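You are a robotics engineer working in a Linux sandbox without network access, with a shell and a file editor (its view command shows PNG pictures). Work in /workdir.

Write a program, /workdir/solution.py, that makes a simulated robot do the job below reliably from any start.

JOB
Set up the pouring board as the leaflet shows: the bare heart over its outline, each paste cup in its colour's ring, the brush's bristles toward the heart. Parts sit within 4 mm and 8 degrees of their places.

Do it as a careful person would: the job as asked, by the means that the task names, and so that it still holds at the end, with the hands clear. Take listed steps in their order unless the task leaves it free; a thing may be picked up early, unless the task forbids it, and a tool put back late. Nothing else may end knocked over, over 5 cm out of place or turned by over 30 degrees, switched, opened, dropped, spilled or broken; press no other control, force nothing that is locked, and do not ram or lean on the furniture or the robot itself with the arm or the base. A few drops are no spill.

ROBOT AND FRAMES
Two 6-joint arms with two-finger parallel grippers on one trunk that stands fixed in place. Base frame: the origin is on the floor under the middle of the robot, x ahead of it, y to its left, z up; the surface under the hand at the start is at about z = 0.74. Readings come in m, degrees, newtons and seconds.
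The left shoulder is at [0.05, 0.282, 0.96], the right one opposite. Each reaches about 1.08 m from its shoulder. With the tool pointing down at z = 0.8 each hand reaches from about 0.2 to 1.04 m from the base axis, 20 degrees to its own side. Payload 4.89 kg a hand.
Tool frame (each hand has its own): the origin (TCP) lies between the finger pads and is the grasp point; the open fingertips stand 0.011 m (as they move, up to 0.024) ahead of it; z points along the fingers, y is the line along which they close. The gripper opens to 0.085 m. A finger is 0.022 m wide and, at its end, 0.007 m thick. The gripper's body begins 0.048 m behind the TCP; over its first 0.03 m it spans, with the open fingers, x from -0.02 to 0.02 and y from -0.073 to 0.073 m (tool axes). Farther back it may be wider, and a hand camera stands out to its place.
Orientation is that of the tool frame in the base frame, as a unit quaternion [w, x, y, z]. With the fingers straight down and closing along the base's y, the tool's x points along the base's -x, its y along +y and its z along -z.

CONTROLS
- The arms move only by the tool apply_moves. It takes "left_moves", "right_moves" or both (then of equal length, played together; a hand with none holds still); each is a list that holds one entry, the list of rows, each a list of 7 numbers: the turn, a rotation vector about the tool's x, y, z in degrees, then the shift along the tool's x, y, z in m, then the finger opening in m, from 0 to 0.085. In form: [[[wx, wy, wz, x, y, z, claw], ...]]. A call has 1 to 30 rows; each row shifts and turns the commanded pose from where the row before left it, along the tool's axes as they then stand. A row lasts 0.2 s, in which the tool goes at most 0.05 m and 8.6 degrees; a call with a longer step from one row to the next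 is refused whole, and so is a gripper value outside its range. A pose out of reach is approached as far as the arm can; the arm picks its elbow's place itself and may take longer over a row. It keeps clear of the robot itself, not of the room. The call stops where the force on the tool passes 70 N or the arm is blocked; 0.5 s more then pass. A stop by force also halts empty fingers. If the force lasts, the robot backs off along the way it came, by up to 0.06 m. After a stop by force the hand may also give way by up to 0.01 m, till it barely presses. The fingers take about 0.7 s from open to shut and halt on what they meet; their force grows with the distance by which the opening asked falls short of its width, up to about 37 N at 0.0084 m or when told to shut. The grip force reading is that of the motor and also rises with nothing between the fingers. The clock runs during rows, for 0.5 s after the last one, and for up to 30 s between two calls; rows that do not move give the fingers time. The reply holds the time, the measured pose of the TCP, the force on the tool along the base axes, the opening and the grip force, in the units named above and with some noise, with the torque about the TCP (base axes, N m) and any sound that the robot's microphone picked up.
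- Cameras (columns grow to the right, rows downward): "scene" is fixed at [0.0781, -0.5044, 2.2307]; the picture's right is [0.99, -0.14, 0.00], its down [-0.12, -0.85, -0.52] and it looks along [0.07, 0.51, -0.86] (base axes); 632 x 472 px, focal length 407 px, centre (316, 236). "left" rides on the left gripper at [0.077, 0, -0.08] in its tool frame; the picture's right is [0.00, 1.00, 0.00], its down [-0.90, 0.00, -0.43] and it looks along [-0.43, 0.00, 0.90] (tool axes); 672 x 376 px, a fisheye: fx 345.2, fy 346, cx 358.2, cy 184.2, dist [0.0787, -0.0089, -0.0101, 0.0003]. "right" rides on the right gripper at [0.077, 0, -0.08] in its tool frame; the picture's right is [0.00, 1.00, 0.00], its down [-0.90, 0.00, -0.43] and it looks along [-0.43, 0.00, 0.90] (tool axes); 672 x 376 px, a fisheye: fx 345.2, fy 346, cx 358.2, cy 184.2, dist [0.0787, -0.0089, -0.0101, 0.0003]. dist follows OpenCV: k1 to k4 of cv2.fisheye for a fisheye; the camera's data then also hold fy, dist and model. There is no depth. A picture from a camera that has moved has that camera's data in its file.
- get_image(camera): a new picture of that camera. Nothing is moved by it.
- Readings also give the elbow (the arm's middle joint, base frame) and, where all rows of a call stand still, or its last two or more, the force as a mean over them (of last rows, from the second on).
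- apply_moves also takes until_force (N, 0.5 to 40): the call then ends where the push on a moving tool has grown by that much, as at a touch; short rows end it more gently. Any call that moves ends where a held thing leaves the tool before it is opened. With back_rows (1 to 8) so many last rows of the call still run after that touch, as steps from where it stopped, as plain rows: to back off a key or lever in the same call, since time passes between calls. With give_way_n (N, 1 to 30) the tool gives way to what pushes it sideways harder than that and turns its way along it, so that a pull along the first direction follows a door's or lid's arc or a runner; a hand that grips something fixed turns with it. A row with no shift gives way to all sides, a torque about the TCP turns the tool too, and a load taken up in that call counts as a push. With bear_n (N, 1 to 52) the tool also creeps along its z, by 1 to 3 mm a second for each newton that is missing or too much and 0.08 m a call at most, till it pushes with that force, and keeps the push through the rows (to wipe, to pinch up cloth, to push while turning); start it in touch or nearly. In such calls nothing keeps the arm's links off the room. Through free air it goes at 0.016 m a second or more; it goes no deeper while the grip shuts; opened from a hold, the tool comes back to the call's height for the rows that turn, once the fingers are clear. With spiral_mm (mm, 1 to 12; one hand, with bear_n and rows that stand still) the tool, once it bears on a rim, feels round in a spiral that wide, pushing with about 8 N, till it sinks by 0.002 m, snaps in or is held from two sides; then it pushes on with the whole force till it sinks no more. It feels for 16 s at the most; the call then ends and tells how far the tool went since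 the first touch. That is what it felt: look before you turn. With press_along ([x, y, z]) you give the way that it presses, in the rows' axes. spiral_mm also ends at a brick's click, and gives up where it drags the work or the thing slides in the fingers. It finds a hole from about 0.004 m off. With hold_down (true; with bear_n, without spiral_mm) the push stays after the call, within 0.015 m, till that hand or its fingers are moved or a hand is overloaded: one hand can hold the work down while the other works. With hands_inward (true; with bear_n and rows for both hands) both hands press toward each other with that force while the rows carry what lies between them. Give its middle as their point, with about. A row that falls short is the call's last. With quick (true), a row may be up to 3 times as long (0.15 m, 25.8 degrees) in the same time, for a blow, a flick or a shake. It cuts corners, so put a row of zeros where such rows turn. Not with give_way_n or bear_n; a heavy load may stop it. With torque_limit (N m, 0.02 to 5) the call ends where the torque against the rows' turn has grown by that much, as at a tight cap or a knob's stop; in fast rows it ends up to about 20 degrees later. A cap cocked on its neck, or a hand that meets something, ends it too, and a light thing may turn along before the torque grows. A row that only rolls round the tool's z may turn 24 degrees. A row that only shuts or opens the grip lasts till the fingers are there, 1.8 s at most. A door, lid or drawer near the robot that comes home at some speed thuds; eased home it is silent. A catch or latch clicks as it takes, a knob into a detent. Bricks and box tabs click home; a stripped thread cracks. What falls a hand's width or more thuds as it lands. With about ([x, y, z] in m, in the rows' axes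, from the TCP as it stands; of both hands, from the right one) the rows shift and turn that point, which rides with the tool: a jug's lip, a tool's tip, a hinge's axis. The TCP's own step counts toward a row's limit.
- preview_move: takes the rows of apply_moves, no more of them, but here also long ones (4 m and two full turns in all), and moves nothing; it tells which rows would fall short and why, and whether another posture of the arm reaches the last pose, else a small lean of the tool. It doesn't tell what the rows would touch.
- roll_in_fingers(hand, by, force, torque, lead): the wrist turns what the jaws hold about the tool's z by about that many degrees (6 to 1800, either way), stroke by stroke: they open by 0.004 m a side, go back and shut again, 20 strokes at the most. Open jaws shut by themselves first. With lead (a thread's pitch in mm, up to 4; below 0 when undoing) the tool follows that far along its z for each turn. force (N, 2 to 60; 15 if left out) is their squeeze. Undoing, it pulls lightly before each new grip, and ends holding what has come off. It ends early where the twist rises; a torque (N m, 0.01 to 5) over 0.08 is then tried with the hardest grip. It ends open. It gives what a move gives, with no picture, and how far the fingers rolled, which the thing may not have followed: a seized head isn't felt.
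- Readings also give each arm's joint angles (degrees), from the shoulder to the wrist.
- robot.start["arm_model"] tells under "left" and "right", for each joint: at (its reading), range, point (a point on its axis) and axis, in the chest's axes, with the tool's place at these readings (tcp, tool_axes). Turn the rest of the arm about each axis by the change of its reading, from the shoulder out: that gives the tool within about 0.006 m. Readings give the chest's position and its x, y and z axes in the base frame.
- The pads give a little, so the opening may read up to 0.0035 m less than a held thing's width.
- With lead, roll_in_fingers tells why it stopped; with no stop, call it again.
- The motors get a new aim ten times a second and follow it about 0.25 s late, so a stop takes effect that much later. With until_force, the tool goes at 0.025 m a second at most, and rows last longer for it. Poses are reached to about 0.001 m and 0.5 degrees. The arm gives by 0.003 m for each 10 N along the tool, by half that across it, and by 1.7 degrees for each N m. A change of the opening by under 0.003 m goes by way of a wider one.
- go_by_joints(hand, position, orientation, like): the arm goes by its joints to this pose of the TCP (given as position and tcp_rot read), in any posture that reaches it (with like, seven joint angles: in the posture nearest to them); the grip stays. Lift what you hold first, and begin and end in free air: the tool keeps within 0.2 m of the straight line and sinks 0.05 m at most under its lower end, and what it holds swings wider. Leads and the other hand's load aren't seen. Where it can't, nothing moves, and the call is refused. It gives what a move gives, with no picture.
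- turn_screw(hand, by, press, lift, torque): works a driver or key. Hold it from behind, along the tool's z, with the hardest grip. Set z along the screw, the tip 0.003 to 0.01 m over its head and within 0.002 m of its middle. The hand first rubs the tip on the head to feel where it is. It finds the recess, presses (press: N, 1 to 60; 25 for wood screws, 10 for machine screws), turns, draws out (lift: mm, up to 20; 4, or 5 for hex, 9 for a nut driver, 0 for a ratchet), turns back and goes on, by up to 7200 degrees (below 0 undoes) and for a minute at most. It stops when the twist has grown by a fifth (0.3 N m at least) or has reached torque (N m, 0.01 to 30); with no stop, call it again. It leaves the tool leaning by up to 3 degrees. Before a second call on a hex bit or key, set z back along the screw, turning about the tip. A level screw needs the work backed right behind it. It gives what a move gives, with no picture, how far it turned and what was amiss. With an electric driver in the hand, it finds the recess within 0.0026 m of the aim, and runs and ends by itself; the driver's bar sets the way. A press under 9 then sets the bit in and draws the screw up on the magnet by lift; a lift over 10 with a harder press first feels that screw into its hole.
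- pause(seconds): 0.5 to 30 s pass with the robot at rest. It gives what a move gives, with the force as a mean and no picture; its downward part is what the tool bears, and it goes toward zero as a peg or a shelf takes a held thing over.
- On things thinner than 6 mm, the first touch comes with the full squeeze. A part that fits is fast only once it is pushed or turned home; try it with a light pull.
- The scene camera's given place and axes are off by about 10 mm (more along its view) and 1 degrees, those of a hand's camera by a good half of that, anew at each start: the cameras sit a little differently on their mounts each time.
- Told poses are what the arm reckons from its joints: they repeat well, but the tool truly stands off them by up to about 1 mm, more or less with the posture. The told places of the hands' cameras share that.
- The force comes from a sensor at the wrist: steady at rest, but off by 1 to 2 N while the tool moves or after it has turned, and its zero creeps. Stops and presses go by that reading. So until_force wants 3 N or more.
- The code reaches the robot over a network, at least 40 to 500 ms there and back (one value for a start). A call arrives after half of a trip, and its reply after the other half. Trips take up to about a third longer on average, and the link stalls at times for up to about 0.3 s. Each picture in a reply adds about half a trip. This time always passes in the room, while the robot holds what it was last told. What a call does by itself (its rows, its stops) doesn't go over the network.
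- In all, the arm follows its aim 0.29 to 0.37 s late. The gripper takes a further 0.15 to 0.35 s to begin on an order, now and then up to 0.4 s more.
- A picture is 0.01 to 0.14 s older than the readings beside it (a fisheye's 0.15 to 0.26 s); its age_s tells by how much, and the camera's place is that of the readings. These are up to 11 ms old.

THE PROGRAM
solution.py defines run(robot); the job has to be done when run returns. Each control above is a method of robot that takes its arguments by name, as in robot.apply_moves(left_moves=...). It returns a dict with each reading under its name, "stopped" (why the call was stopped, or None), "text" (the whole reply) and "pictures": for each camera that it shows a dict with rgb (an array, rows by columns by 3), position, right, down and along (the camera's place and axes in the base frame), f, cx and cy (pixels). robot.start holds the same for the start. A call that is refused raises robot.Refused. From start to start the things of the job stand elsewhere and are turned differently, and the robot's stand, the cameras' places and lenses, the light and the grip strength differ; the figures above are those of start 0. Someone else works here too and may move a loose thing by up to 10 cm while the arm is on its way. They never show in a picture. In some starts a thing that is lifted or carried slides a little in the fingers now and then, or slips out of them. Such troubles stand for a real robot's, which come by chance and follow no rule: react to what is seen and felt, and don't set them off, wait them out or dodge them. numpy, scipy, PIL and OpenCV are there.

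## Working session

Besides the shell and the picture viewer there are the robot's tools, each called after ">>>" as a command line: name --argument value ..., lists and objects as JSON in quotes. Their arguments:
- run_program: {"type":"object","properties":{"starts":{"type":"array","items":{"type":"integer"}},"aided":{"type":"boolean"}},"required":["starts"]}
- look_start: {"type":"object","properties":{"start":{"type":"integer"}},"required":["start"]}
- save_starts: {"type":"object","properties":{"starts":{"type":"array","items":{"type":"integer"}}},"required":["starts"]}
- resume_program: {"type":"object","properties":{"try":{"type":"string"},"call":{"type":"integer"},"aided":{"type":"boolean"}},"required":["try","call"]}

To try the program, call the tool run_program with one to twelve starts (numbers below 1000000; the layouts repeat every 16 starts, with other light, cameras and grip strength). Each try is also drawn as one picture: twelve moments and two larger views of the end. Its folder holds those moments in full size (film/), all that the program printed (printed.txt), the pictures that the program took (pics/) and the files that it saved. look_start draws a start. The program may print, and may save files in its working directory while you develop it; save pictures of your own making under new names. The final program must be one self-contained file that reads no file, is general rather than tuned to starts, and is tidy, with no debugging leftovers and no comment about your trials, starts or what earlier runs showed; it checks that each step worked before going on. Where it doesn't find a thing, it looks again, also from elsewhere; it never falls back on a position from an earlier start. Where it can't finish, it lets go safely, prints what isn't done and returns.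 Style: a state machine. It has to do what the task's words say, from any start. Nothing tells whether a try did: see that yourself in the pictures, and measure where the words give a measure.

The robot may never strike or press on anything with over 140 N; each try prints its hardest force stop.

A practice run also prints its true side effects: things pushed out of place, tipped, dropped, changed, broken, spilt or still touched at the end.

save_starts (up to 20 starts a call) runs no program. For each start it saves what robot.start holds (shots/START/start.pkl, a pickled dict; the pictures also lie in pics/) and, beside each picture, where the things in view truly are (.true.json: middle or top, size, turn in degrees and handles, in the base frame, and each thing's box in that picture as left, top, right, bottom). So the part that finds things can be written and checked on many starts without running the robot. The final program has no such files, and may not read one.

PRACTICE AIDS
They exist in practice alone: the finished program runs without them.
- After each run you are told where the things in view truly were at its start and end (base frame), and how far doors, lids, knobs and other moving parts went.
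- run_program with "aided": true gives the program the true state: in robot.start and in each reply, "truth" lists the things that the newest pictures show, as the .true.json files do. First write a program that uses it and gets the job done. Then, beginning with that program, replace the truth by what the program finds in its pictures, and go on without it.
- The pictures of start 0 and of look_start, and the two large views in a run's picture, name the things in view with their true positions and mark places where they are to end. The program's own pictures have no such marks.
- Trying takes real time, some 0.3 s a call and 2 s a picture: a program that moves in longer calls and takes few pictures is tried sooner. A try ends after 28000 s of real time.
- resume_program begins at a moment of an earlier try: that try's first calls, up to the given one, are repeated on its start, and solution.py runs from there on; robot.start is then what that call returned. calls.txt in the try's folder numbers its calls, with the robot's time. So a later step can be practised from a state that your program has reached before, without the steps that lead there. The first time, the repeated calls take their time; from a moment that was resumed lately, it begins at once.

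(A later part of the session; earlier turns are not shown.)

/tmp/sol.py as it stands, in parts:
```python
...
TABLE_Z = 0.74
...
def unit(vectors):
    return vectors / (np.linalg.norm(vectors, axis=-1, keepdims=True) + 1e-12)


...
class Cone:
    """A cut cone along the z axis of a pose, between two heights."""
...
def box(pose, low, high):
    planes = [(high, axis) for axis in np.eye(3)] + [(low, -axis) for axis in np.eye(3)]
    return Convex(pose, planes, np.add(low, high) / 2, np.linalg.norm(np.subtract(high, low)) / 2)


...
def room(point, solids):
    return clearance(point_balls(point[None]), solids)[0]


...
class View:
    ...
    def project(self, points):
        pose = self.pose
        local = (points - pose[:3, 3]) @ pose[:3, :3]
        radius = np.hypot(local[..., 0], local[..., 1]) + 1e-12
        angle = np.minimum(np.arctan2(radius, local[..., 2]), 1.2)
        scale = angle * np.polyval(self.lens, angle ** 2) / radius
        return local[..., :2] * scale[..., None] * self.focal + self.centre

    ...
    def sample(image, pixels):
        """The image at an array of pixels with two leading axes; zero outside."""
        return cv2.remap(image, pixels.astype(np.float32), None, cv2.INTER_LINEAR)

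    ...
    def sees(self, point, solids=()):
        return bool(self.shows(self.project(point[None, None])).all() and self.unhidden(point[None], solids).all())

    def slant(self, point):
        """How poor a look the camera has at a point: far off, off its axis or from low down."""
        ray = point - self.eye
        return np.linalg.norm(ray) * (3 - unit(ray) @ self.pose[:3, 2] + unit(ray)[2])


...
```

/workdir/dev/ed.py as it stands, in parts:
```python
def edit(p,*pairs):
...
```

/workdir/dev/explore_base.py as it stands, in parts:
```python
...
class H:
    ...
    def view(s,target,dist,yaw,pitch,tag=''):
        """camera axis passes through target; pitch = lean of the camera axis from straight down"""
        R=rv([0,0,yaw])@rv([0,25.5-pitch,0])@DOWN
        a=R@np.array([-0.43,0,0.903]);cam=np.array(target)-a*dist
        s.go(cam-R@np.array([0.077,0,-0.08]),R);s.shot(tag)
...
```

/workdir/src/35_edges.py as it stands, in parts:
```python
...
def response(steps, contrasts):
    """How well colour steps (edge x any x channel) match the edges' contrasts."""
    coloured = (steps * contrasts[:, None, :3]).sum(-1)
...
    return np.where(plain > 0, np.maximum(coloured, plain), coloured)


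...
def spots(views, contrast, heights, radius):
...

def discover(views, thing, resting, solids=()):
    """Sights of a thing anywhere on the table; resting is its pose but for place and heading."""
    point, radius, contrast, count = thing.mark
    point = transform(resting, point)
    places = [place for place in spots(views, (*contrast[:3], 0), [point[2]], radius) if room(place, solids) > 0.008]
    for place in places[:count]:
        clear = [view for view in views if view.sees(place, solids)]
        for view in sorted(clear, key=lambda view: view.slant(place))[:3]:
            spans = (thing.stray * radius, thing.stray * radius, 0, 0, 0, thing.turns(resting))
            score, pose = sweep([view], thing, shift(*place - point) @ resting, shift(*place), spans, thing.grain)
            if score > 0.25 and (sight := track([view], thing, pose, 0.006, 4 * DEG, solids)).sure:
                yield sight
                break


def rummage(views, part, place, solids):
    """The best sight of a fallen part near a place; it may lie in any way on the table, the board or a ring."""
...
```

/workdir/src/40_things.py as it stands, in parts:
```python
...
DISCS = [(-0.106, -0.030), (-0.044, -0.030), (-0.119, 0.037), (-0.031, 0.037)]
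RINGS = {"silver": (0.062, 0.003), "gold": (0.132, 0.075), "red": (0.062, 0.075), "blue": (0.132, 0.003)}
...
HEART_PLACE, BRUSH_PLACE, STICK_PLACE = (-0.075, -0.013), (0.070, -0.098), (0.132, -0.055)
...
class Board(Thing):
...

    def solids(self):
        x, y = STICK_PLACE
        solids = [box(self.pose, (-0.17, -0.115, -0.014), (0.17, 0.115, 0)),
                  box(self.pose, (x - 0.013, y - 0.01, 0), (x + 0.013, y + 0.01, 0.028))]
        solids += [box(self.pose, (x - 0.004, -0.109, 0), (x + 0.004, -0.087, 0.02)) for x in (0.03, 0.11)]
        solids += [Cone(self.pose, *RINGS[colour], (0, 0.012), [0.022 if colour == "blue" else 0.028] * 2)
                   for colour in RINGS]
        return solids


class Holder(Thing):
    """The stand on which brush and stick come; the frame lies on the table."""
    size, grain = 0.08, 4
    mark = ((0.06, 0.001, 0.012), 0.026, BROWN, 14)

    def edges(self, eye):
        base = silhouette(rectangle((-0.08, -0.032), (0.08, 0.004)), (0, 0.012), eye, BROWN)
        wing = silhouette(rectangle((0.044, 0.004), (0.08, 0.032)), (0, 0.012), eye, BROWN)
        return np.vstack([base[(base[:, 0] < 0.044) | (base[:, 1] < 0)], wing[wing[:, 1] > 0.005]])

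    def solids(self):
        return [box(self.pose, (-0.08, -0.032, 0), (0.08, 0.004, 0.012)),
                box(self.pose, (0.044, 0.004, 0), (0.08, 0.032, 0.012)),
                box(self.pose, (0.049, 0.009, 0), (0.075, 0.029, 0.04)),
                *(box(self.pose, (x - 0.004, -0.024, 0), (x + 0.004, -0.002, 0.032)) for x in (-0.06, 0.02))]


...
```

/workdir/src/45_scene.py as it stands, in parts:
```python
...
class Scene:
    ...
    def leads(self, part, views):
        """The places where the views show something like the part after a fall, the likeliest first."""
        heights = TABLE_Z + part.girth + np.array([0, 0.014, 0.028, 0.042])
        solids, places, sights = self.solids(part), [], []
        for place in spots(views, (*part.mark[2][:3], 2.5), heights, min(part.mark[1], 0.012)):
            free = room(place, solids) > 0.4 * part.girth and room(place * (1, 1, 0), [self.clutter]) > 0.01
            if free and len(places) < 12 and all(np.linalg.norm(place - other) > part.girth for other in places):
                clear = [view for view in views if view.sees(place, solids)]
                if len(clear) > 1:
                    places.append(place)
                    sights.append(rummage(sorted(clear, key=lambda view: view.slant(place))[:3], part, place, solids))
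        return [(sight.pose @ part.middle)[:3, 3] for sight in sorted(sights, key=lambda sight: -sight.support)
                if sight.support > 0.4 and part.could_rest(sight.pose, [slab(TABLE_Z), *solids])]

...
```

```bash
cd /workdir; python - <<'E'
import sys;sys.path.insert(0,'dev')
from ed import edit
edit('40_things.py',
(("    def solids(self):\n        x, y = STICK_PLACE","class Holder"),'''    def fittings(self):
        """The solids of what stands on it."""
        x, y = STICK_PLACE
        solids = [box(self.pose, (x - 0.013, y - 0.01, 0), (x + 0.013, y + 0.01, 0.028))]
        solids += [box(self.pose, (x - 0.004, -0.109, 0), (x + 0.004, -0.087, 0.02)) for x in (0.03, 0.11)]
        solids += [Cone(self.pose, *RINGS[colour], (0, 0.012), [0.022 if colour == "blue" else 0.028] * 2)
                   for colour in RINGS]
        return solids + [Cone(self.pose, *disc, (-0.01, 0.003), (0.02, 0.02)) for disc in DISCS]

    def solids(self):
        return [box(self.pose, (-0.17, -0.115, -0.014), (0.17, 0.115, 0)), *self.fittings()]


'''))
edit('35_edges.py',("def discover(",'''def stands_out(view, place, contrast, solids):
    """Whether the view shows that contrast at a place, with none of the solids behind it to account for it."""
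    step = view.sample(view.channels, view.project(place[None, None])) - (1, 0, 0)
    beyond = place + 0.08 * unit(place - view.eye)
    return response(step, np.array([contrast])).item() > 0.8 and view.sees(beyond, solids)


def discover('''))
edit('45_scene.py',
(("        heights = TABLE_Z + part.girth","        return [(sight.pose @ part.middle)"),'''        contrast, solids = (*part.mark[2][:3], 2.5), self.solids(part)
        known = self.solids(part, self.board) + self.board.fittings()
        places, sights = [], []
        for place in spots(views, contrast, TABLE_Z + part.girth + np.arange(4) * 0.014, min(part.mark[1], 0.012)):
            free = room(place, solids) > 0.4 * part.girth and room(place * (1, 1, 0), [self.clutter]) > 0.01
            if free and len(places) < 8 and all(np.linalg.norm(place - other) > part.girth for other in places):
                clear = sorted((view for view in views if view.sees(place, solids)), key=lambda view: view.slant(place))
                if sum(stands_out(view, place, contrast, known) for view in clear) > 1:
                    places.append(place)
                    sights.append(rummage(clear[:3], part, place, solids))
'''))
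E
cd dev; export OMP_NUM_THREADS=1 OPENBLAS_NUM_THREADS=1; (timeout 570 python f1.py "d['tilt']>5 and k<14" > /tmp/a.txt 2>&1 &  timeout 570 python f1.py "d['tilt']>5 and (k>=14)" > /tmp/b.txt 2>&1; wait); cat /tmp/a.txt /tmp/b.txt
```

```text
0 102 riser cup 2 74 25s 4 ordinary - [0.56 0.56 e332 t78 X] [0.54 0.36 e260 t84] [0.51 0.43 e194 t103] [0.48 0.32 e234 t75]
1 102 riser cup 1 20 39s 5 ordinary - [0.93 0.91 e2 t20] [0.81 0.76 e285 t73 X] [0.69 0.62 e298 t122] [0.65 0.62 e230 t88]
4 102 silver paste cup 82 44s 8 ordinary - [0.69 0.69 e645 t60 X] [0.56 0.55 e178 t82 X] [0.51 0.43 e751 t30 X] [0.49 0.37 e766 t29]
5 102 red paste cup 82 73s 8 ordinary - [0.83 0.80 e0 t83] [0.82 0.78 e0 t83] [0.53 0.53 e392 t44 X] [0.44 0.32 e195 t81]
6 102 stir stick 90 35s 8 ordinary - [0.99 0.99 e2 t92] [0.99 0.99 e2 t89] [0.61 0.50 e157 t97 X] [0.60 0.60 e17 t94]
7 103 riser cup 1 19 50s 6 ordinary e9 t0 [0.90 0.88 e0 t20] [0.79 0.79 e300 t91 X] [0.59 0.59 e185 t103] [0.51 0.34 e236 t122]
12 103 red paste cup 82 61s 8 ordinary - [0.83 0.73 e1 t77] [0.81 0.72 e1 t77] [0.45 0.30 e29 t53] [0.34 0.21 e423 t59 X]
13 103 brush 18 41s 8 ordinary - [0.77 0.74 e1 t2] [0.55 0.51 e40 t0] [0.54 0.37 e120 t2] [0.47 0.36 e23 t3]
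14 103 stir stick 93 30s 8 ordinary - [1.00 0.99 e2 t86] [0.81 0.79 e2 t95] [0.66 0.63 e150 t98 X] [0.52 0.51 e103 t101 X]
20 104 dropper 90 61s 8 ordinary - [0.94 0.93 e3 t91] [0.81 0.74 e34 t97] [0.64 0.62 e201 t133] [0.63 0.58 e199 t136]
21 104 stir stick 90 43s 8 ordinary - [0.97 0.93 e1 t93] [0.97 0.93 e1 t87] [0.77 0.76 e2 t90] [0.65 0.62 e14 t90]
25 105 riser cup 4 19 68s 6 ordinary e8 t0 [0.87 0.84 e1 t16] [0.87 0.83 e1 t16] [0.76 0.76 e322 t81 X] [0.58 0.35 e287 t99]
27 105 dropper 90 54s 5 ordinary - [0.93 0.91 e2 t89] [0.57 0.55 e144 t54 X] [0.52 0.45 e207 t115] [0.51 0.38 e245 t63 X]
28 105 stir stick 90 31s 8 ordinary - [0.99 0.97 e2 t91] [0.66 0.64 e36 t92] [0.65 0.63 e36 t91] [0.60 0.51 e303 t82 X]
29 t83 riser cup 2 180 22s 2 ordinary - [0.81 0.76 e1 t178] [0.38 0.34 e169 t78]
```

```bash
cd /workdir && wc -l src/*.py && cat src/00_head.py src/10_geometry.py src/20_arm.py
```

```text
   34 src/00_head.py
   83 src/10_geometry.py
  157 src/20_arm.py
   87 src/30_view.py
  336 src/35_edges.py
  515 src/40_things.py
  175 src/45_scene.py
   75 src/55_hand.py
  143 src/60_plan.py
  375 src/70_job.py
 1980 total
"""Set up the pouring board in the leaflet's order.

Four riser cups go over the discs, the heart onto the risers, the paste cups and the dropper into
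their rings, the brush onto its rests and the stir stick into its slot.

Things are found in the hand cameras by their shapes and colours.  Each grasp and each path is
checked against the arm's reach and against what was seen on the table.  Lengths are in metres and
angles in radians unless a name says otherwise; a pose is a 4 x 4 matrix in the base frame.
"""
from collections import Counter
from contextlib import suppress
from dataclasses import dataclass, field
from enum import Enum, auto
from itertools import product

import cv2
import numpy as np
from scipy.spatial.distance import cdist
from scipy.spatial.transform import Rotation

DEG = np.pi / 180
UP = np.array([0.0, 0.0, 1.0])
TABLE_Z = 0.74
OPEN = 0.085


class Trouble(Exception):
    """A step did not go as meant; the state machine decides how to go on."""


class OutOfReach(Trouble):
    """An arm could not get to a pose, though it met nothing."""


# ---------------------------------------------------------------------------------------------
# Poses
# ---------------------------------------------------------------------------------------------

def shift(x=0.0, y=0.0, z=0.0):
    pose = np.eye(4)
    pose[:3, 3] = x, y, z
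    return pose


def turn(x=0.0, y=0.0, z=0.0):
    """The pose of a rotation vector."""
    pose = np.eye(4)
    pose[:3, :3] = Rotation.from_rotvec([x, y, z]).as_matrix()
    return pose


def level(x, y, z, yaw=0.0):
    return shift(x, y, z) @ turn(z=yaw)


def pointing(point, heading=0.0, lean=0.0):
    """A tool pose with the fingers down, swung forward by lean; heading 0 has the camera behind."""
    return level(*point, heading) @ turn(y=-lean) @ np.diag([-1.0, 1.0, -1.0, 1.0])


def raised(pose, height):
    return shift(z=height) @ pose


def inverse(pose):
    return np.linalg.inv(pose)


def transform(pose, points):
    return np.asarray(points) @ pose[:3, :3].T + pose[:3, 3]


def unit(vectors):
    return vectors / (np.linalg.norm(vectors, axis=-1, keepdims=True) + 1e-12)


def wrap(angle):
    return (angle + np.pi) % (2 * np.pi) - np.pi


def yaw_of(pose):
    return np.arctan2(pose[1, 0], pose[0, 0])


def apart(a, b):
    """The level distance between two poses."""
    return float(np.linalg.norm(a[:2, 3] - b[:2, 3]))


def rotvec(matrix):
    return Rotation.from_matrix(matrix[..., :3, :3]).as_rotvec()


def close(a, b, distance, angle):
    change = inverse(a) @ b
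    return np.linalg.norm(change[:3, 3]) < distance and np.linalg.norm(rotvec(change)) < angle


def between(start, end, step=0.04, swing=7 * DEG, long_way=False, eased=False):
    """Poses on the straight line from start to end; the turn about the vertical is kept apart."""
    _, _, twist, scalar = Rotation.from_matrix(end[:3, :3] @ start[:3, :3].T).as_quat()
    yaw = wrap(2 * np.arctan2(twist, scalar))
    if long_way:
        yaw -= np.copysign(2 * np.pi, yaw)
    tilt = rotvec(start[:3, :3].T @ turn(z=-yaw)[:3, :3] @ end[:3, :3])
    travel = end[:3, 3] - start[:3, 3]
    count = int(max(np.linalg.norm(travel) / step, (abs(yaw) + np.linalg.norm(tilt)) / swing)) + 1
    part = np.arange(1, count + 1)[:, None] / count
    if eased:
        part = (1 - np.cos(np.pi * part)) / 2
    poses = np.tile(np.eye(4), (count, 1, 1))
    poses[:, :3, :3] = (Rotation.from_rotvec(part * yaw * UP).as_matrix() @ start[:3, :3]
                        @ Rotation.from_rotvec(part * tilt).as_matrix())
    poses[:, :3, 3] = start[:3, 3] + part * travel
    return poses


# ---------------------------------------------------------------------------------------------
# The arm's reach and bulk
# ---------------------------------------------------------------------------------------------

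SHOULDER = np.array([0.06, 0.42, 0.96])
UPPER_ARM, FOREARM, UPPER_ASIDE, WRIST_ASIDE, WRIST_LINK, HAND_LENGTH = 0.425, 0.392, 0.138, 0.134, 0.1, 0.242
JOINT_RANGE = np.array([[-165, 165], [-90, 108], [12, 150], [-61, 268], [9, 165], [-170, 170]]) * DEG


def solve_arm(side, poses):
    """Joint angles for tool poses, whether each is within reach, and balls that cover the links.

    The right arm is the mirror image of the left one.
    """
    mirror = np.array([1.0, 1.0 if side == "left" else -1.0, 1.0])
    tool_x, tool_z, tcp = (poses[:, :3, k] * mirror for k in (0, 2, 3))
    centre = tcp - HAND_LENGTH * tool_z
    offset = centre - SHOULDER
    radius = np.maximum(np.hypot(offset[:, 0], offset[:, 1]), 1.5 * WRIST_ASIDE)
    q1 = -np.arctan2(offset[:, 1], offset[:, 0]) - np.arcsin(WRIST_ASIDE / radius)
    ahead = np.stack([np.cos(q1), -np.sin(q1), 0 * q1], 1)
    aside = np.cross(UP, ahead)
    q5 = np.arccos(np.clip(-(tool_z * aside).sum(1), -1, 1))
    pitch = np.arctan2((tool_z * ahead).sum(1), -tool_z[:, 2])
    link = np.cos(pitch)[:, None] * ahead + np.sin(pitch)[:, None] * UP
    forearm_end = centre - WRIST_LINK * link + WRIST_ASIDE * aside
    out, up = ((forearm_end - SHOULDER) * ahead).sum(1), forearm_end[:, 2] - SHOULDER[2]
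    bend = (out ** 2 + up ** 2 - UPPER_ARM ** 2 - FOREARM ** 2) / (2 * UPPER_ARM * FOREARM)
    q3 = np.arccos(np.clip(bend, -1, 1))
    q2 = np.arctan2(out, up) - np.arctan2(FOREARM * np.sin(q3), UPPER_ARM + FOREARM * np.cos(q3))
    q4 = wrap(pitch + q2 + q3 - 100 * DEG) + 100 * DEG
    q6 = np.arctan2((tool_x * np.cross(tool_z, link)).sum(1), -(tool_x * link).sum(1))
    joints = np.stack([q1, q2, q3, q4, q5, q6], 1)
    reached = ((joints > JOINT_RANGE[:, 0]) & (joints < JOINT_RANGE[:, 1])).all(1)
    reached &= radius > 0.25

    elbow = SHOULDER + UPPER_ARM * (np.sin(q2)[:, None] * ahead + np.cos(q2)[:, None] * UP)
    centres = [forearm_end + part * (elbow - forearm_end) for part in (0, 0.12, 0.25, 0.4, 0.6)]
    centres += [forearm_end + across * aside for across in (0.025, -0.045, -0.09)]
    centres += [centre - back * link for back in (0.125, 0.09, 0.045, 0)] + [centre - 0.025 * tool_z]
    upper = [SHOULDER + part * (elbow - SHOULDER) - UPPER_ASIDE * aside for part in (0.5, 0.75, 1)]
    upper += [elbow + 0.1 * (forearm_end - elbow)]
    radii = np.tile([[0.047]] * len(centres) + [[0.1]] * len(upper), (len(poses), 1, 1))
    balls = np.concatenate([np.stack(centres + upper, 1) * mirror, radii], 2)
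    return joints, reached, balls


def fingertip(gap):
    """How far the fingertips stand ahead of the TCP at this opening."""
    return float(np.interp(gap, [0, 0.02, 0.04, 0.06, 0.075, 0.085],
                           [0.0245, 0.0242, 0.0226, 0.0192, 0.0148, 0.011]))


def gripper_balls(gap):
    """Balls (x, y, z, radius) in the tool frame that cover the gripper and its camera."""
    half, tip = gap / 2, fingertip(gap)
    joint = np.array([half + 0.025, tip - 0.048])
    knuckle = np.array([0.0555 + 0.1 * gap, -0.061 - 0.28 * gap])
    finger = [(x, half + 0.004, tip - 0.0035, 0.004) for x in (-0.008, 0, 0.008)]
    for x in (-1, 1):
        finger += [(x * 0.0055, half + 0.0065, tip - back, 0.0068) for back in (0.012, 0.022, 0.032)]
        finger += [(x * 0.009, half + 0.01, tip - 0.043, 0.008)]
        finger += [(x * 0.007, *(joint + part * (knuckle - joint)), 0.008)
                   for part in (0, 0.33, 0.67, 1)]
    finger += [(0, 0.017, -0.064, 0.017), (0, 0.024, -0.085, 0.021)]
    body = [(0, 0, -back, 0.041) for back in (0.125, 0.15, 0.175, 0.2)]
    body += [(0.083, 0, -0.098, 0.022), (0.052, 0, -0.112, 0.012), (-0.04, 0, -0.1, 0.027)]
    return np.vstack([finger, np.array(finger) * [1, -1, 1, 1], body])


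# ---------------------------------------------------------------------------------------------
# Solids to keep clear of
# ---------------------------------------------------------------------------------------------

class Convex:
    """The space behind some planes, each given by a point and its outward normal."""

    def __init__(self, pose, planes, centre=(0, 0, 0), extent=np.inf):
        points, normals = (np.array(column, float) for column in zip(*planes))
        self.normals = unit(normals) @ pose[:3, :3].T
        self.offsets = (transform(pose, points) * self.normals).sum(1)
        self.centre, self.extent = transform(pose, centre), extent

    def distance(self, points):
        return (points @ self.normals.T - self.offsets).max(-1)


class Cone:
    """A cut cone along the z axis of a pose, between two heights."""

    def __init__(self, pose, x, y, heights, radii):
        self.centre, self.axes = transform(pose, (x, y, np.mean(heights))), pose[:3, :3]
        self.half = (heights[1] - heights[0]) / 2
        self.radii = radii
        self.extent = np.hypot(self.half, max(radii))

    def distance(self, points):
        offset = (points - self.centre) @ self.axes
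        radius = np.interp(offset[..., 2], (-self.half, self.half), self.radii)
        beside = np.hypot(offset[..., 0], offset[..., 1]) - radius
        beyond = abs(offset[..., 2]) - self.half
        return (np.hypot(np.maximum(beside, 0), np.maximum(beyond, 0))
                + np.minimum(np.maximum(beside, beyond), 0))


class Balls:
    """The space that some balls fill."""

    def __init__(self, balls):
        self.balls, self.centre = balls, balls[:, :3].mean(0)
        self.extent = (np.linalg.norm(balls[:, :3] - self.centre, axis=1) + balls[:, 3]).max()

    def distance(self, points):
        return (cdist(points, self.balls[:, :3]) - self.balls[:, 3]).min(1)


def slab(height):
    return Convex(np.eye(4), [((0, 0, height), UP)])


def box(pose, low, high):
    planes = [(high, axis) for axis in np.eye(3)] + [(low, -axis) for axis in np.eye(3)]
    return Convex(pose, planes, np.add(low, high) / 2, np.linalg.norm(np.subtract(high, low)) / 2)


def clearance(balls, solids, limit=0.04):
    """For each set of balls (sets x balls x 4) the least gap to the solids, up to a limit."""
    points, radii = balls[..., :3].reshape(-1, 3), balls[..., 3].ravel()
    gaps = np.full(len(points), limit)
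    for solid in solids:
        reach = solid.extent + radii + limit
        near = np.flatnonzero(((points - solid.centre) ** 2).sum(1) < reach ** 2)
        gaps[near] = np.minimum(gaps[near], solid.distance(points[near]) - radii[near])
    return gaps.reshape(balls.shape[:2]).min(1)


def point_balls(points):
    """Points, or sets of points, as sets of balls without size."""
    return np.pad(points.reshape(len(points), -1, 3), ((0, 0), (0, 0), (0, 1)))


def room(point, solids):
    return clearance(point_balls(point[None]), solids)[0]


def in_sight(eye, points, solids):
    """Which points have none of the solids between them and the eye."""
    parts = 1 - np.geomspace(0.02, 0.9, 40)
    return clearance(point_balls(eye + parts[None, :, None] * (points - eye)[:, None]), solids, 0.001) > 0


def placed_balls(poses, balls):
    """Balls given in a frame, at each pose of that frame."""
    centres = balls[:, :3] @ poses[:, :3, :3].transpose(0, 2, 1) + poses[:, None, :3, 3]
    return np.concatenate([centres, np.broadcast_to(balls[:, 3:], (len(poses), len(balls), 1))], 2)
```

```bash
cd /workdir && cat src/30_view.py src/35_edges.py
```

```text
# ---------------------------------------------------------------------------------------------
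# Pictures
# ---------------------------------------------------------------------------------------------

def nudge(values):
    """The pose of a shift followed by a rotation vector."""
    return shift(*values[:3]) @ turn(*values[3:])


def colour_channels(rgb):
    """Lightness, red less blue and red less green, balanced so that the table is (1, 0, 0)."""
    image = cv2.GaussianBlur(rgb.astype(np.float32), (0, 0), 0.7)
    pixels = image[::4, ::4].reshape(-1, 3)
    high, low = pixels.max(1), pixels.min(1)
    plain = pixels[(low > 0.66 * high) & (low > np.percentile(low, 40))]
    image /= np.median(plain, axis=0) if len(plain) > 100 else np.percentile(high, 70)
    light = image.mean(2)
    around = cv2.GaussianBlur(light, (0, 0), 4) + 0.15
    tints = [cv2.GaussianBlur(image[..., 0] - image[..., k], (0, 0), 0.6) / around for k in (2, 1)]
    return np.dstack([light, *tints])


class View:
    """A picture of a hand's fisheye camera, with the hand as it stood; screens are solids then in its way."""

    def __init__(self, picture, hand, screens=()):
        self.mount, self.screens = hand.mount, screens
        self.told = shift(*picture["position"])
        axes = np.array([picture["right"], picture["down"], picture["along"]]).T
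        self.told[:3, :3] = Rotation.from_matrix(axes).as_matrix()
        self.focal = np.array([picture["f"], picture["fy"]])
        self.centre = np.array([picture["cx"], picture["cy"]])
        self.lens = np.append(picture["dist"][::-1], 1.0)
        self.channels = colour_channels(picture["rgb"])
        self.lowest = picture["rgb"].min(2)
        self.free = self.beside_balls(placed_balls(hand.pose[None], gripper_balls(hand.gap))[0])

    @property
    def pose(self):
        return self.told @ nudge(self.mount)

    @property
    def eye(self):
        return self.pose[:3, 3]

    def project(self, points):
        pose = self.pose
        local = (points - pose[:3, 3]) @ pose[:3, :3]
        radius = np.hypot(local[..., 0], local[..., 1]) + 1e-12
        angle = np.minimum(np.arctan2(radius, local[..., 2]), 1.2)
        scale = angle * np.polyval(self.lens, angle ** 2) / radius
        return local[..., :2] * scale[..., None] * self.focal + self.centre

    def beside_balls(self, balls):
        """Ones where the picture is not covered by the balls."""
        free = np.ones(self.channels.shape[:2], np.float32)
        ranges = np.linalg.norm(balls[:, :3] - self.eye, axis=1)
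        ahead = (balls[:, :3] - self.eye) @ self.pose[:3, 2] > np.maximum(balls[:, 3], 0.3 * ranges)
        for ball, distance in zip(balls[ahead], ranges[ahead]):
            radius = 1.1 * self.focal[0] * np.arcsin(ball[3] / distance) + 3
            cv2.circle(free, self.project(ball[:3]).round().astype(int).tolist(), int(radius), 0, -1)
        return free

    @staticmethod
    def sample(image, pixels):
        """The image at an array of pixels with two leading axes; zero outside."""
        return cv2.remap(image, pixels.astype(np.float32), None, cv2.INTER_LINEAR)

    def shows(self, pixels):
        return self.sample(self.free, pixels) > 0.99

    def burnt_out(self, lines):
        """Which lines of pixels are plain white from end to end."""
        return (self.sample(self.lowest, lines) > 246).mean(1) > 0.9

    def unhidden(self, points, solids):
        return in_sight(self.eye, points, [*solids, *self.screens])

    def sees(self, point, solids=()):
        return bool(self.shows(self.project(point[None, None])).all() and self.unhidden(point[None], solids).all())

    def slant(self, point):
        """How poor a look the camera has at a point: far off, off its axis or from low down."""
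        ray = point - self.eye
        return np.linalg.norm(ray) * (3 - unit(ray) @ self.pose[:3, 2] + unit(ray)[2])


# ---------------------------------------------------------------------------------------------
# Edges: a thing is found where the edges that it should show are in the picture
#
# An edge point is a row of place (3), outward direction (3) and contrast (5).  A contrast weighs
# the step in the three colour channels from outside to inside, or else a step of any kind, so that a
# clear edge gives about 1; its last number is the point's weight.
# ---------------------------------------------------------------------------------------------

DARK = (-4.0, 0, 0, 0, 1)
SILVER = (-4.0, -2.0, -1.5, 0, 1)
RED = (0, -1.5, 4.0, 0, 1)
GOLD = (0, 4.0, -4.0, 0, 1)
WOOD = (0, 7.0, 0, 0, 1)
BLUE = (0, -3.0, 0, 0, 1)
DEEP_BLUE = (-2.0, -2.0, 0, 0, 1)
BROWN = (-2.0, 2.0, 2.0, 0, 1)
TAN = (0, 8.0, 0, 3.0, 1)
PALE_BLUE = (0, -10.0, -7.0, 2.5, 1)
PLAIN = (0, 0, 0, 6.0, 1)
CLEAR = (0, 0, 0, 8.0, 0.6)
FAINT = (0, 0, 0, 10.0, 0.3)


def circle(x, y, radius, count=36):
    """An outline: points in the plane z = 0, in order, and their outward normals."""
    angles = np.arange(count) * 2 * np.pi / count
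    normals = np.c_[np.cos(angles), np.sin(angles), np.zeros(count)]
    return (x, y, 0) + radius * normals, normals


def rectangle(low, high, step=0.005):
    corners = np.array([(*low, 0), (high[0], low[1], 0), (*high, 0), (low[0], high[1], 0)], float)
    sides = [np.linspace(a, b, int(np.linalg.norm(b - a) / step) + 3)
             for a, b in zip(corners, np.roll(corners, -1, 0))]
    normals = [np.tile(np.cross(unit(side[-1] - side[0]), UP), (len(side), 1)) for side in sides]
    return np.vstack(sides), np.vstack(normals)


def stadium(length, width):
    """A strip with round ends along y, from y = 0; the ends have many points, so that they count."""
    radius, angles = width / 2, (np.arange(14) + 0.5) * np.pi / 14
    along = np.linspace(radius, length - radius, 18)
    normals = np.vstack([np.tile((1.0, 0, 0), (len(along), 1)), np.c_[np.cos(angles), np.sin(angles), 0 * angles]])
    half = np.outer(np.r_[along, np.full(len(angles), along[-1])], (0, 1, 0)) + radius * normals
    return np.vstack([half, (0, length, 0) - half]), np.vstack([normals, -normals])


def edge_points(points, tangents, outward, eye, contrast):
    across = unit(np.cross(tangents, points - eye))
    across *= np.where((across * outward).sum(1, keepdims=True) < 0, -1, 1)
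    return np.hstack([points, across, np.tile(contrast, (len(points), 1))])


def wire(outline, height, width, eye, contrast):
    """Both edges of a thin round line that runs along an outline at some height."""
    points, tangents = outline[0] + height * UP, np.cross(UP, outline[1])
    across = unit(np.cross(tangents, points - eye))
    return np.vstack([edge_points(points + side * width / 2 * across, tangents, side * across, eye, contrast)
                      for side in (-1, 1)])


def silhouette(outline, heights, eye, contrast, flare=0.0, band=False):
    """The edges of an outline drawn upward, wider by flare on top; a band has no end faces."""
    foot, normals = outline[0] + heights[0] * UP, outline[1]
    rise = heights[1] - heights[0]
    top = foot + flare * normals + rise * UP
    facing = ((eye - foot) * (normals - flare / max(rise, 1e-6) * UP)).sum(1)
    front, tangents = facing > 0, np.cross(UP, normals)
    edges = []
    for points, sign in ((foot, -1), (top, 1)):
        shown = front != (not band and sign * (eye[2] - points[0, 2]) > 0)
        edges.append(edge_points(points, tangents, (not band) * normals + sign * UP, eye, contrast)[shown])
    count = int(rise / 0.006)
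    for k in np.flatnonzero(front != np.roll(front, 1)) if count else ():
        outward = normals[k] + normals[k - 1]
        k = k if abs(facing[k]) < abs(facing[k - 1]) else k - 1
        points = foot[k] + (np.arange(count)[:, None] + 0.5) / count * (top[k] - foot[k])
        edges.append(edge_points(points, top[k] - foot[k], outward, eye, contrast))
    return np.vstack(edges)


def shaft(pieces, eye, count=12):
    """The edges of round pieces along the z axis, each given by its heights, radii and contrast."""
    return np.vstack([silhouette(circle(0, 0, radii[0], count), heights, eye, contrast, radii[1] - radii[0], True)
                      for heights, radii, contrast in pieces])


def moved_edges(pose, edges):
    return np.hstack([transform(pose, edges[:, :3]), edges[:, 3:6] @ pose[:3, :3].T, edges[:, 6:]])


def edges_in(view, thing, pose):
    return moved_edges(pose, thing.edges(transform(inverse(pose), view.eye)))


def response(steps, contrasts):
    """How well colour steps (edge x any x channel) match the edges' contrasts."""
    coloured = (steps * contrasts[:, None, :3]).sum(-1)
    plain = contrasts[:, None, 3] * np.linalg.norm(steps * (1, 0.7, 0.7), axis=-1)
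    return np.where(plain > 0, np.maximum(coloured, plain), coloured)


def sweep(views, thing, guess, frame, spans, grain=3.5, solids=()):
    """The (score, pose) that matches best on a grid of shifts and turns in the frame's axes."""
    step = grain * max(np.linalg.norm(guess[:3, 3] - view.eye) / view.focal[0] for view in views)
    steps = [step] * 3 + [min(step / thing.size, 12 * DEG)] * 3
    axes = [np.arange(-int(span / size), int(span / size) + 1) * size for span, size in zip(spans, steps)]
    shifts = np.array(list(product(*axes[:3]))) @ frame[:3, :3].T

    def matches(view, pose):
        edges = edges_in(view, thing, pose)
        edges = edges[::1 + len(edges) // 130]
        weights = edges[:, 10] * view.unhidden(edges[:, :3], solids)
        inside, outside = (view.project((edges[:, :3] + side * edges[:, 3:6])[:, None] + shifts)
                           for side in (-0.8 * step, 0.8 * step))
        match = response(view.sample(view.channels, inside) - view.sample(view.channels, outside), edges[:, 6:])
        match = np.where(view.shows(inside) & view.shows(outside), np.tanh(match), 0.15)
        return weights @ match / (weights.sum() + 1)

    best = (-np.inf, guess)
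    for angles in product(*axes[3:]):
        pose = frame @ turn(*angles) @ inverse(frame) @ guess
        scores = np.mean([matches(view, pose) for view in views], axis=0)
        scores -= 0.02 * (np.linalg.norm(shifts, axis=1) / max(*spans[:3], step)
                          + np.linalg.norm(angles) / max(*spans[3:], DEG))
        k = scores.argmax()
        if scores[k] > best[0]:
            best = (scores[k], shift(*shifts[k]) @ pose)
    return best


@dataclass
class Marks:
    """Edge points of a thing, in its frame, and where a view shows them."""
    view: View
    points: np.ndarray
    pixels: np.ndarray
    normals: np.ndarray
    weights: np.ndarray
    expected: float
    whole: float

    def errors(self, pose):
        return ((self.view.project(transform(pose, self.points)) - self.pixels) * self.normals).sum(1)

    def agreeing(self, pose):
        return self.weights @ np.exp(-(self.errors(pose) / 1.8) ** 4)


def measure(view, thing, pose, window, solids=()):
    """Look across each edge of the thing for its step in colour, up to window pixels away.

    From close by, several pixels count as one, as no thing is true to its shape that finely.
    """
    edges = edges_in(view, thing, pose)
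    pixels = view.project(edges[:, :3])
    zoom = np.maximum(1, thing.near / np.linalg.norm(edges[:, :3] - view.eye, axis=1, keepdims=True))
    normals = zoom * unit(view.project(edges[:, :3] + 1e-4 * edges[:, 3:6]) - pixels)
    offsets = np.arange(-window - 2, window + 2.1, 0.5)
    line = pixels[:, None] + offsets[:, None] * normals[:, None]
    visible = view.shows(line).all(1) & ~view.burnt_out(line) & view.unhidden(edges[:, :3], solids)
    along = normals[:, None, ::-1] * (1, -1)
    profile = sum(view.sample(view.channels, line + k * along) for k in (-1, 0, 1)) / 3
    match = response((profile[:, :-6] + profile[:, 1:-5] - profile[:, 5:-1] - profile[:, 6:]) / 2, edges[:, 6:])
    offsets = offsets[3:-3]
    peaks = (match[:, 1:-1] >= match[:, :-2]) & (match[:, 1:-1] > match[:, 2:])
    worth = np.tanh(match[:, 1:-1] / 1.5) * (1 - 0.4 * (offsets[1:-1] / window) ** 2) * peaks
    rows, best = np.arange(len(edges)), worth.argmax(1) + 1
    before, peak, after = (match[rows, best + k] for k in (-1, 0, 1))
    offset = offsets[best] + 0.25 * (after - before) / np.maximum(2 * peak - before - after, 1e-6)
    found = visible & peaks[rows, best - 1] & (peak > 0.25)
    return Marks(view, transform(inverse(pose), edges[found, :3]), (pixels + offset[:, None] * normals)[found],
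                 (normals / zoom ** 2)[found], (edges[:, 10] * np.minimum(peak / 0.6, 1))[found],
                 edges[visible, 10].sum(), edges[:, 10].sum())


def adjust(errors, weights, spreads, softness, values):
    """Change the values, held near zero by their spreads, till most pixel errors vanish."""
    spreads, free = np.asarray(spreads, float), np.flatnonzero(spreads)
    for _ in range(5):
        now = errors(values)
        slopes = np.array([errors(values + 1e-5 * (np.arange(len(values)) == k)) - now for k in free]) / 1e-5
        pull = slopes * weights / (1 + (now / softness) ** 2)
        hold = spreads[free] ** -2.0
        values[free] -= np.linalg.solve(pull @ slopes.T + np.diag(hold), pull @ now + hold * values[free])


@dataclass
class Sight:
    """A fitted pose with the share of its edges that is seen.

    support is the share of the seen edges that agree with the pose, and least that share in the worst view.
    """
    pose: np.ndarray
    seen: float
    support: float
    least: float

    @property
    def sure(self):
        return self.seen > 0.3 and self.support > 0.55

    @property
    def unanimous(self):
        return self.sure and self.least > 0.4


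def fit(views, thing, guess, frame, spreads, solids=()):
    """Move the thing from the guess, along and about the frame's axes, till its edges match."""
    def placed(values):
        return frame @ nudge(values) @ inverse(frame) @ guess

    def errors(values):
        return np.concatenate([mark.errors(placed(values)) for mark in marks])

    change = np.zeros(6)
    for window in (5, 3):
        marks = [measure(view, thing, placed(change), window, solids) for view in views]
        weights = np.concatenate([mark.weights for mark in marks])
        adjust(errors, weights, spreads, window / 3, change)
    agreeing, expected, whole = np.array([(mark.agreeing(placed(change)), mark.expected + 1e-6, mark.whole)
                                          for mark in marks]).T
    support = agreeing.sum() / expected.sum()
    return Sight(placed(change), expected.sum() / whole.sum(), support,
                 (agreeing / expected)[expected > 0.15 * whole].min(initial=support))


def track(views, thing, guess, reach=0.012, swing=6 * DEG, solids=()):
    """Find a thing that rests on its support near the guess."""
    spans, spreads = thing.slack(guess, reach, swing)
    pose = sweep(views, thing, guess, shift(*guess[:3, 3]), spans)[1]
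    return fit(views, thing, pose, shift(*pose[:3, 3]), spreads, solids)


def track_held(views, part, guess, tool):
    """Find a part between the fingers, which shade it; it may have slid down along their pads."""
    across = tool[:3, 1]
    ahead = unit(np.cross(across, UP - 0.02 * tool[:3, 2]))
    pads = shift(*tool[:3, 3])
    pads[:3, :3] = np.c_[ahead, across, np.cross(ahead, across)]
    spans, spreads = part.play
    shade = [box(tool, (-0.013, -0.006, -0.02), (0.013, 0.006, 0.03))]
    return fit(views, part, sweep(views, part, guess, pads, spans, solids=shade)[1], pads, spreads, shade)


def spots(views, contrast, heights, radius):
    """The places where the views together most show a spot of that contrast and radius."""
    step = min(radius / 3, 0.008)
    xs, ys = np.arange(0.15, 1.3, step), np.arange(-0.7, 0.8, step)

    def layer(height):
        places = np.stack(np.broadcast_arrays(xs[:, None], ys, height), -1)
        total, shown = np.zeros((2, *places.shape[:2]), np.float32)
        for view in views:
            pixels = view.project(places)
            weight = view.shows(pixels) * np.clip(2 - np.linalg.norm(places - view.eye, axis=-1) / 0.35, 0, 1)
            steps = view.sample(view.channels, pixels) - (1, 0, 0)
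            total += weight * np.clip(response(steps, np.array([contrast])), -1, 2)
            shown += weight
        image, shown = total / (shown + 0.05), np.minimum(shown, 1)
        inner, outer = (cv2.GaussianBlur(image * shown, (0, 0), sigma) / (cv2.GaussianBlur(shown, (0, 0), sigma) + 0.02)
                        for sigma in (0.6 * radius / step, 1.3 * radius / step))
        return (inner - outer) * shown

    layers = np.array([layer(height) for height in heights])
    strength = layers.max(0)
    rows, columns = np.nonzero((strength >= cv2.dilate(strength, np.ones((5, 5)))) & (strength > 0.05))
    places = np.c_[xs[rows], ys[columns], np.take(heights, layers.argmax(0)[rows, columns])]
    return places[np.argsort(-strength[rows, columns])]


def stands_out(view, place, contrast, solids):
    """Whether the view shows that contrast at a place, with none of the solids behind it to account for it."""
    step = view.sample(view.channels, view.project(place[None, None])) - (1, 0, 0)
    beyond = place + 0.08 * unit(place - view.eye)
    return response(step, np.array([contrast])).item() > 0.8 and view.sees(beyond, solids)


def discover(views, thing, resting, solids=()):
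    """Sights of a thing anywhere on the table; resting is its pose but for place and heading."""
    point, radius, contrast, count = thing.mark
    point = transform(resting, point)
    places = [place for place in spots(views, (*contrast[:3], 0), [point[2]], radius) if room(place, solids) > 0.008]
    for place in places[:count]:
        clear = [view for view in views if view.sees(place, solids)]
        for view in sorted(clear, key=lambda view: view.slant(place))[:3]:
            spans = (thing.stray * radius, thing.stray * radius, 0, 0, 0, thing.turns(resting))
            score, pose = sweep([view], thing, shift(*place - point) @ resting, shift(*place), spans, thing.grain)
            if score > 0.25 and (sight := track([view], thing, pose, 0.006, 4 * DEG, solids)).sure:
                yield sight
                break


def rummage(views, part, place, solids):
    """The best sight of a fallen part near a place; it may lie in any way on the table, the board or a ring."""
    span, guesses, sights = 0.008 + part.girth, [], []
    for tumble in part.tumbles:
        pose = shift(*place) @ tumble @ inverse(part.middle)
        pose = raised(pose, TABLE_Z + 0.016 - transform(pose, part.balls()[:, :3])[:, 2].min())
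        guesses.append(sweep(views, part, pose, shift(*place), (span, span, 0.013, 0, 0, part.turns(pose)), 4))
    for _, pose in sorted(guesses, key=lambda guess: -guess[0])[:2]:
        frame = level(*(pose @ part.middle)[:3, 3], yaw_of(pose))
        pose = sweep(views, part, pose, frame, (0.004, 0.004, 0.004, *part.wobble), 2)[1]
        sights.append(fit(views, part, pose, frame, (0.005, 0.005, 0.005, *part.wobble), solids))
    return max(sights, key=lambda sight: sight.support)


def calibrate(views, board, mounts):
    """Fit the board's pose and the cameras' mounts together; return how well the views then agree."""
    start = board.pose

    def afloat(view):
        """The board as one view has it, free of the table."""
        pose = sweep([view], board, board.pose, board.pose, (0.025, 0.025, 0.015, 0, 0, 4 * DEG))[1]
        return fit([view], board, pose, pose, (0.01, 0.01, 0.01, 0.03, 0.03, 0.1))

    def errors(values):
        board.pose = start @ level(values[0], values[1], 0, values[2])
        for mount, value in zip(mounts, values[3:].reshape(-1, 6)):
            mount[:] = value
        return np.concatenate([mark.errors(board.pose) for mark in marks])

    spreads = [0.02, 0.02, 0.1] + ([0.005] * 3 + [0.01] * 3) * len(mounts)
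    change = np.concatenate([np.zeros(3), *mounts])
    sights = [afloat(view) for view in views]
    poses = [sight.pose if sight.support > 0.4 else None for sight in sights]
    for window, softness in ((3, 15), (6, 3), (3, 1), (2, 0.7)):
        marks = [measure(view, board, pose, window) for view, pose in zip(views, poses) if pose is not None]
        if not marks:
            return 0.0
        adjust(errors, np.concatenate([mark.weights for mark in marks]), spreads, softness, change)
        agreeing = abs(errors(change)) < 2
        poses = [board.pose] * len(views)
    return np.concatenate([mark.weights for mark in marks]) @ agreeing / sum(mark.expected for mark in marks)
```

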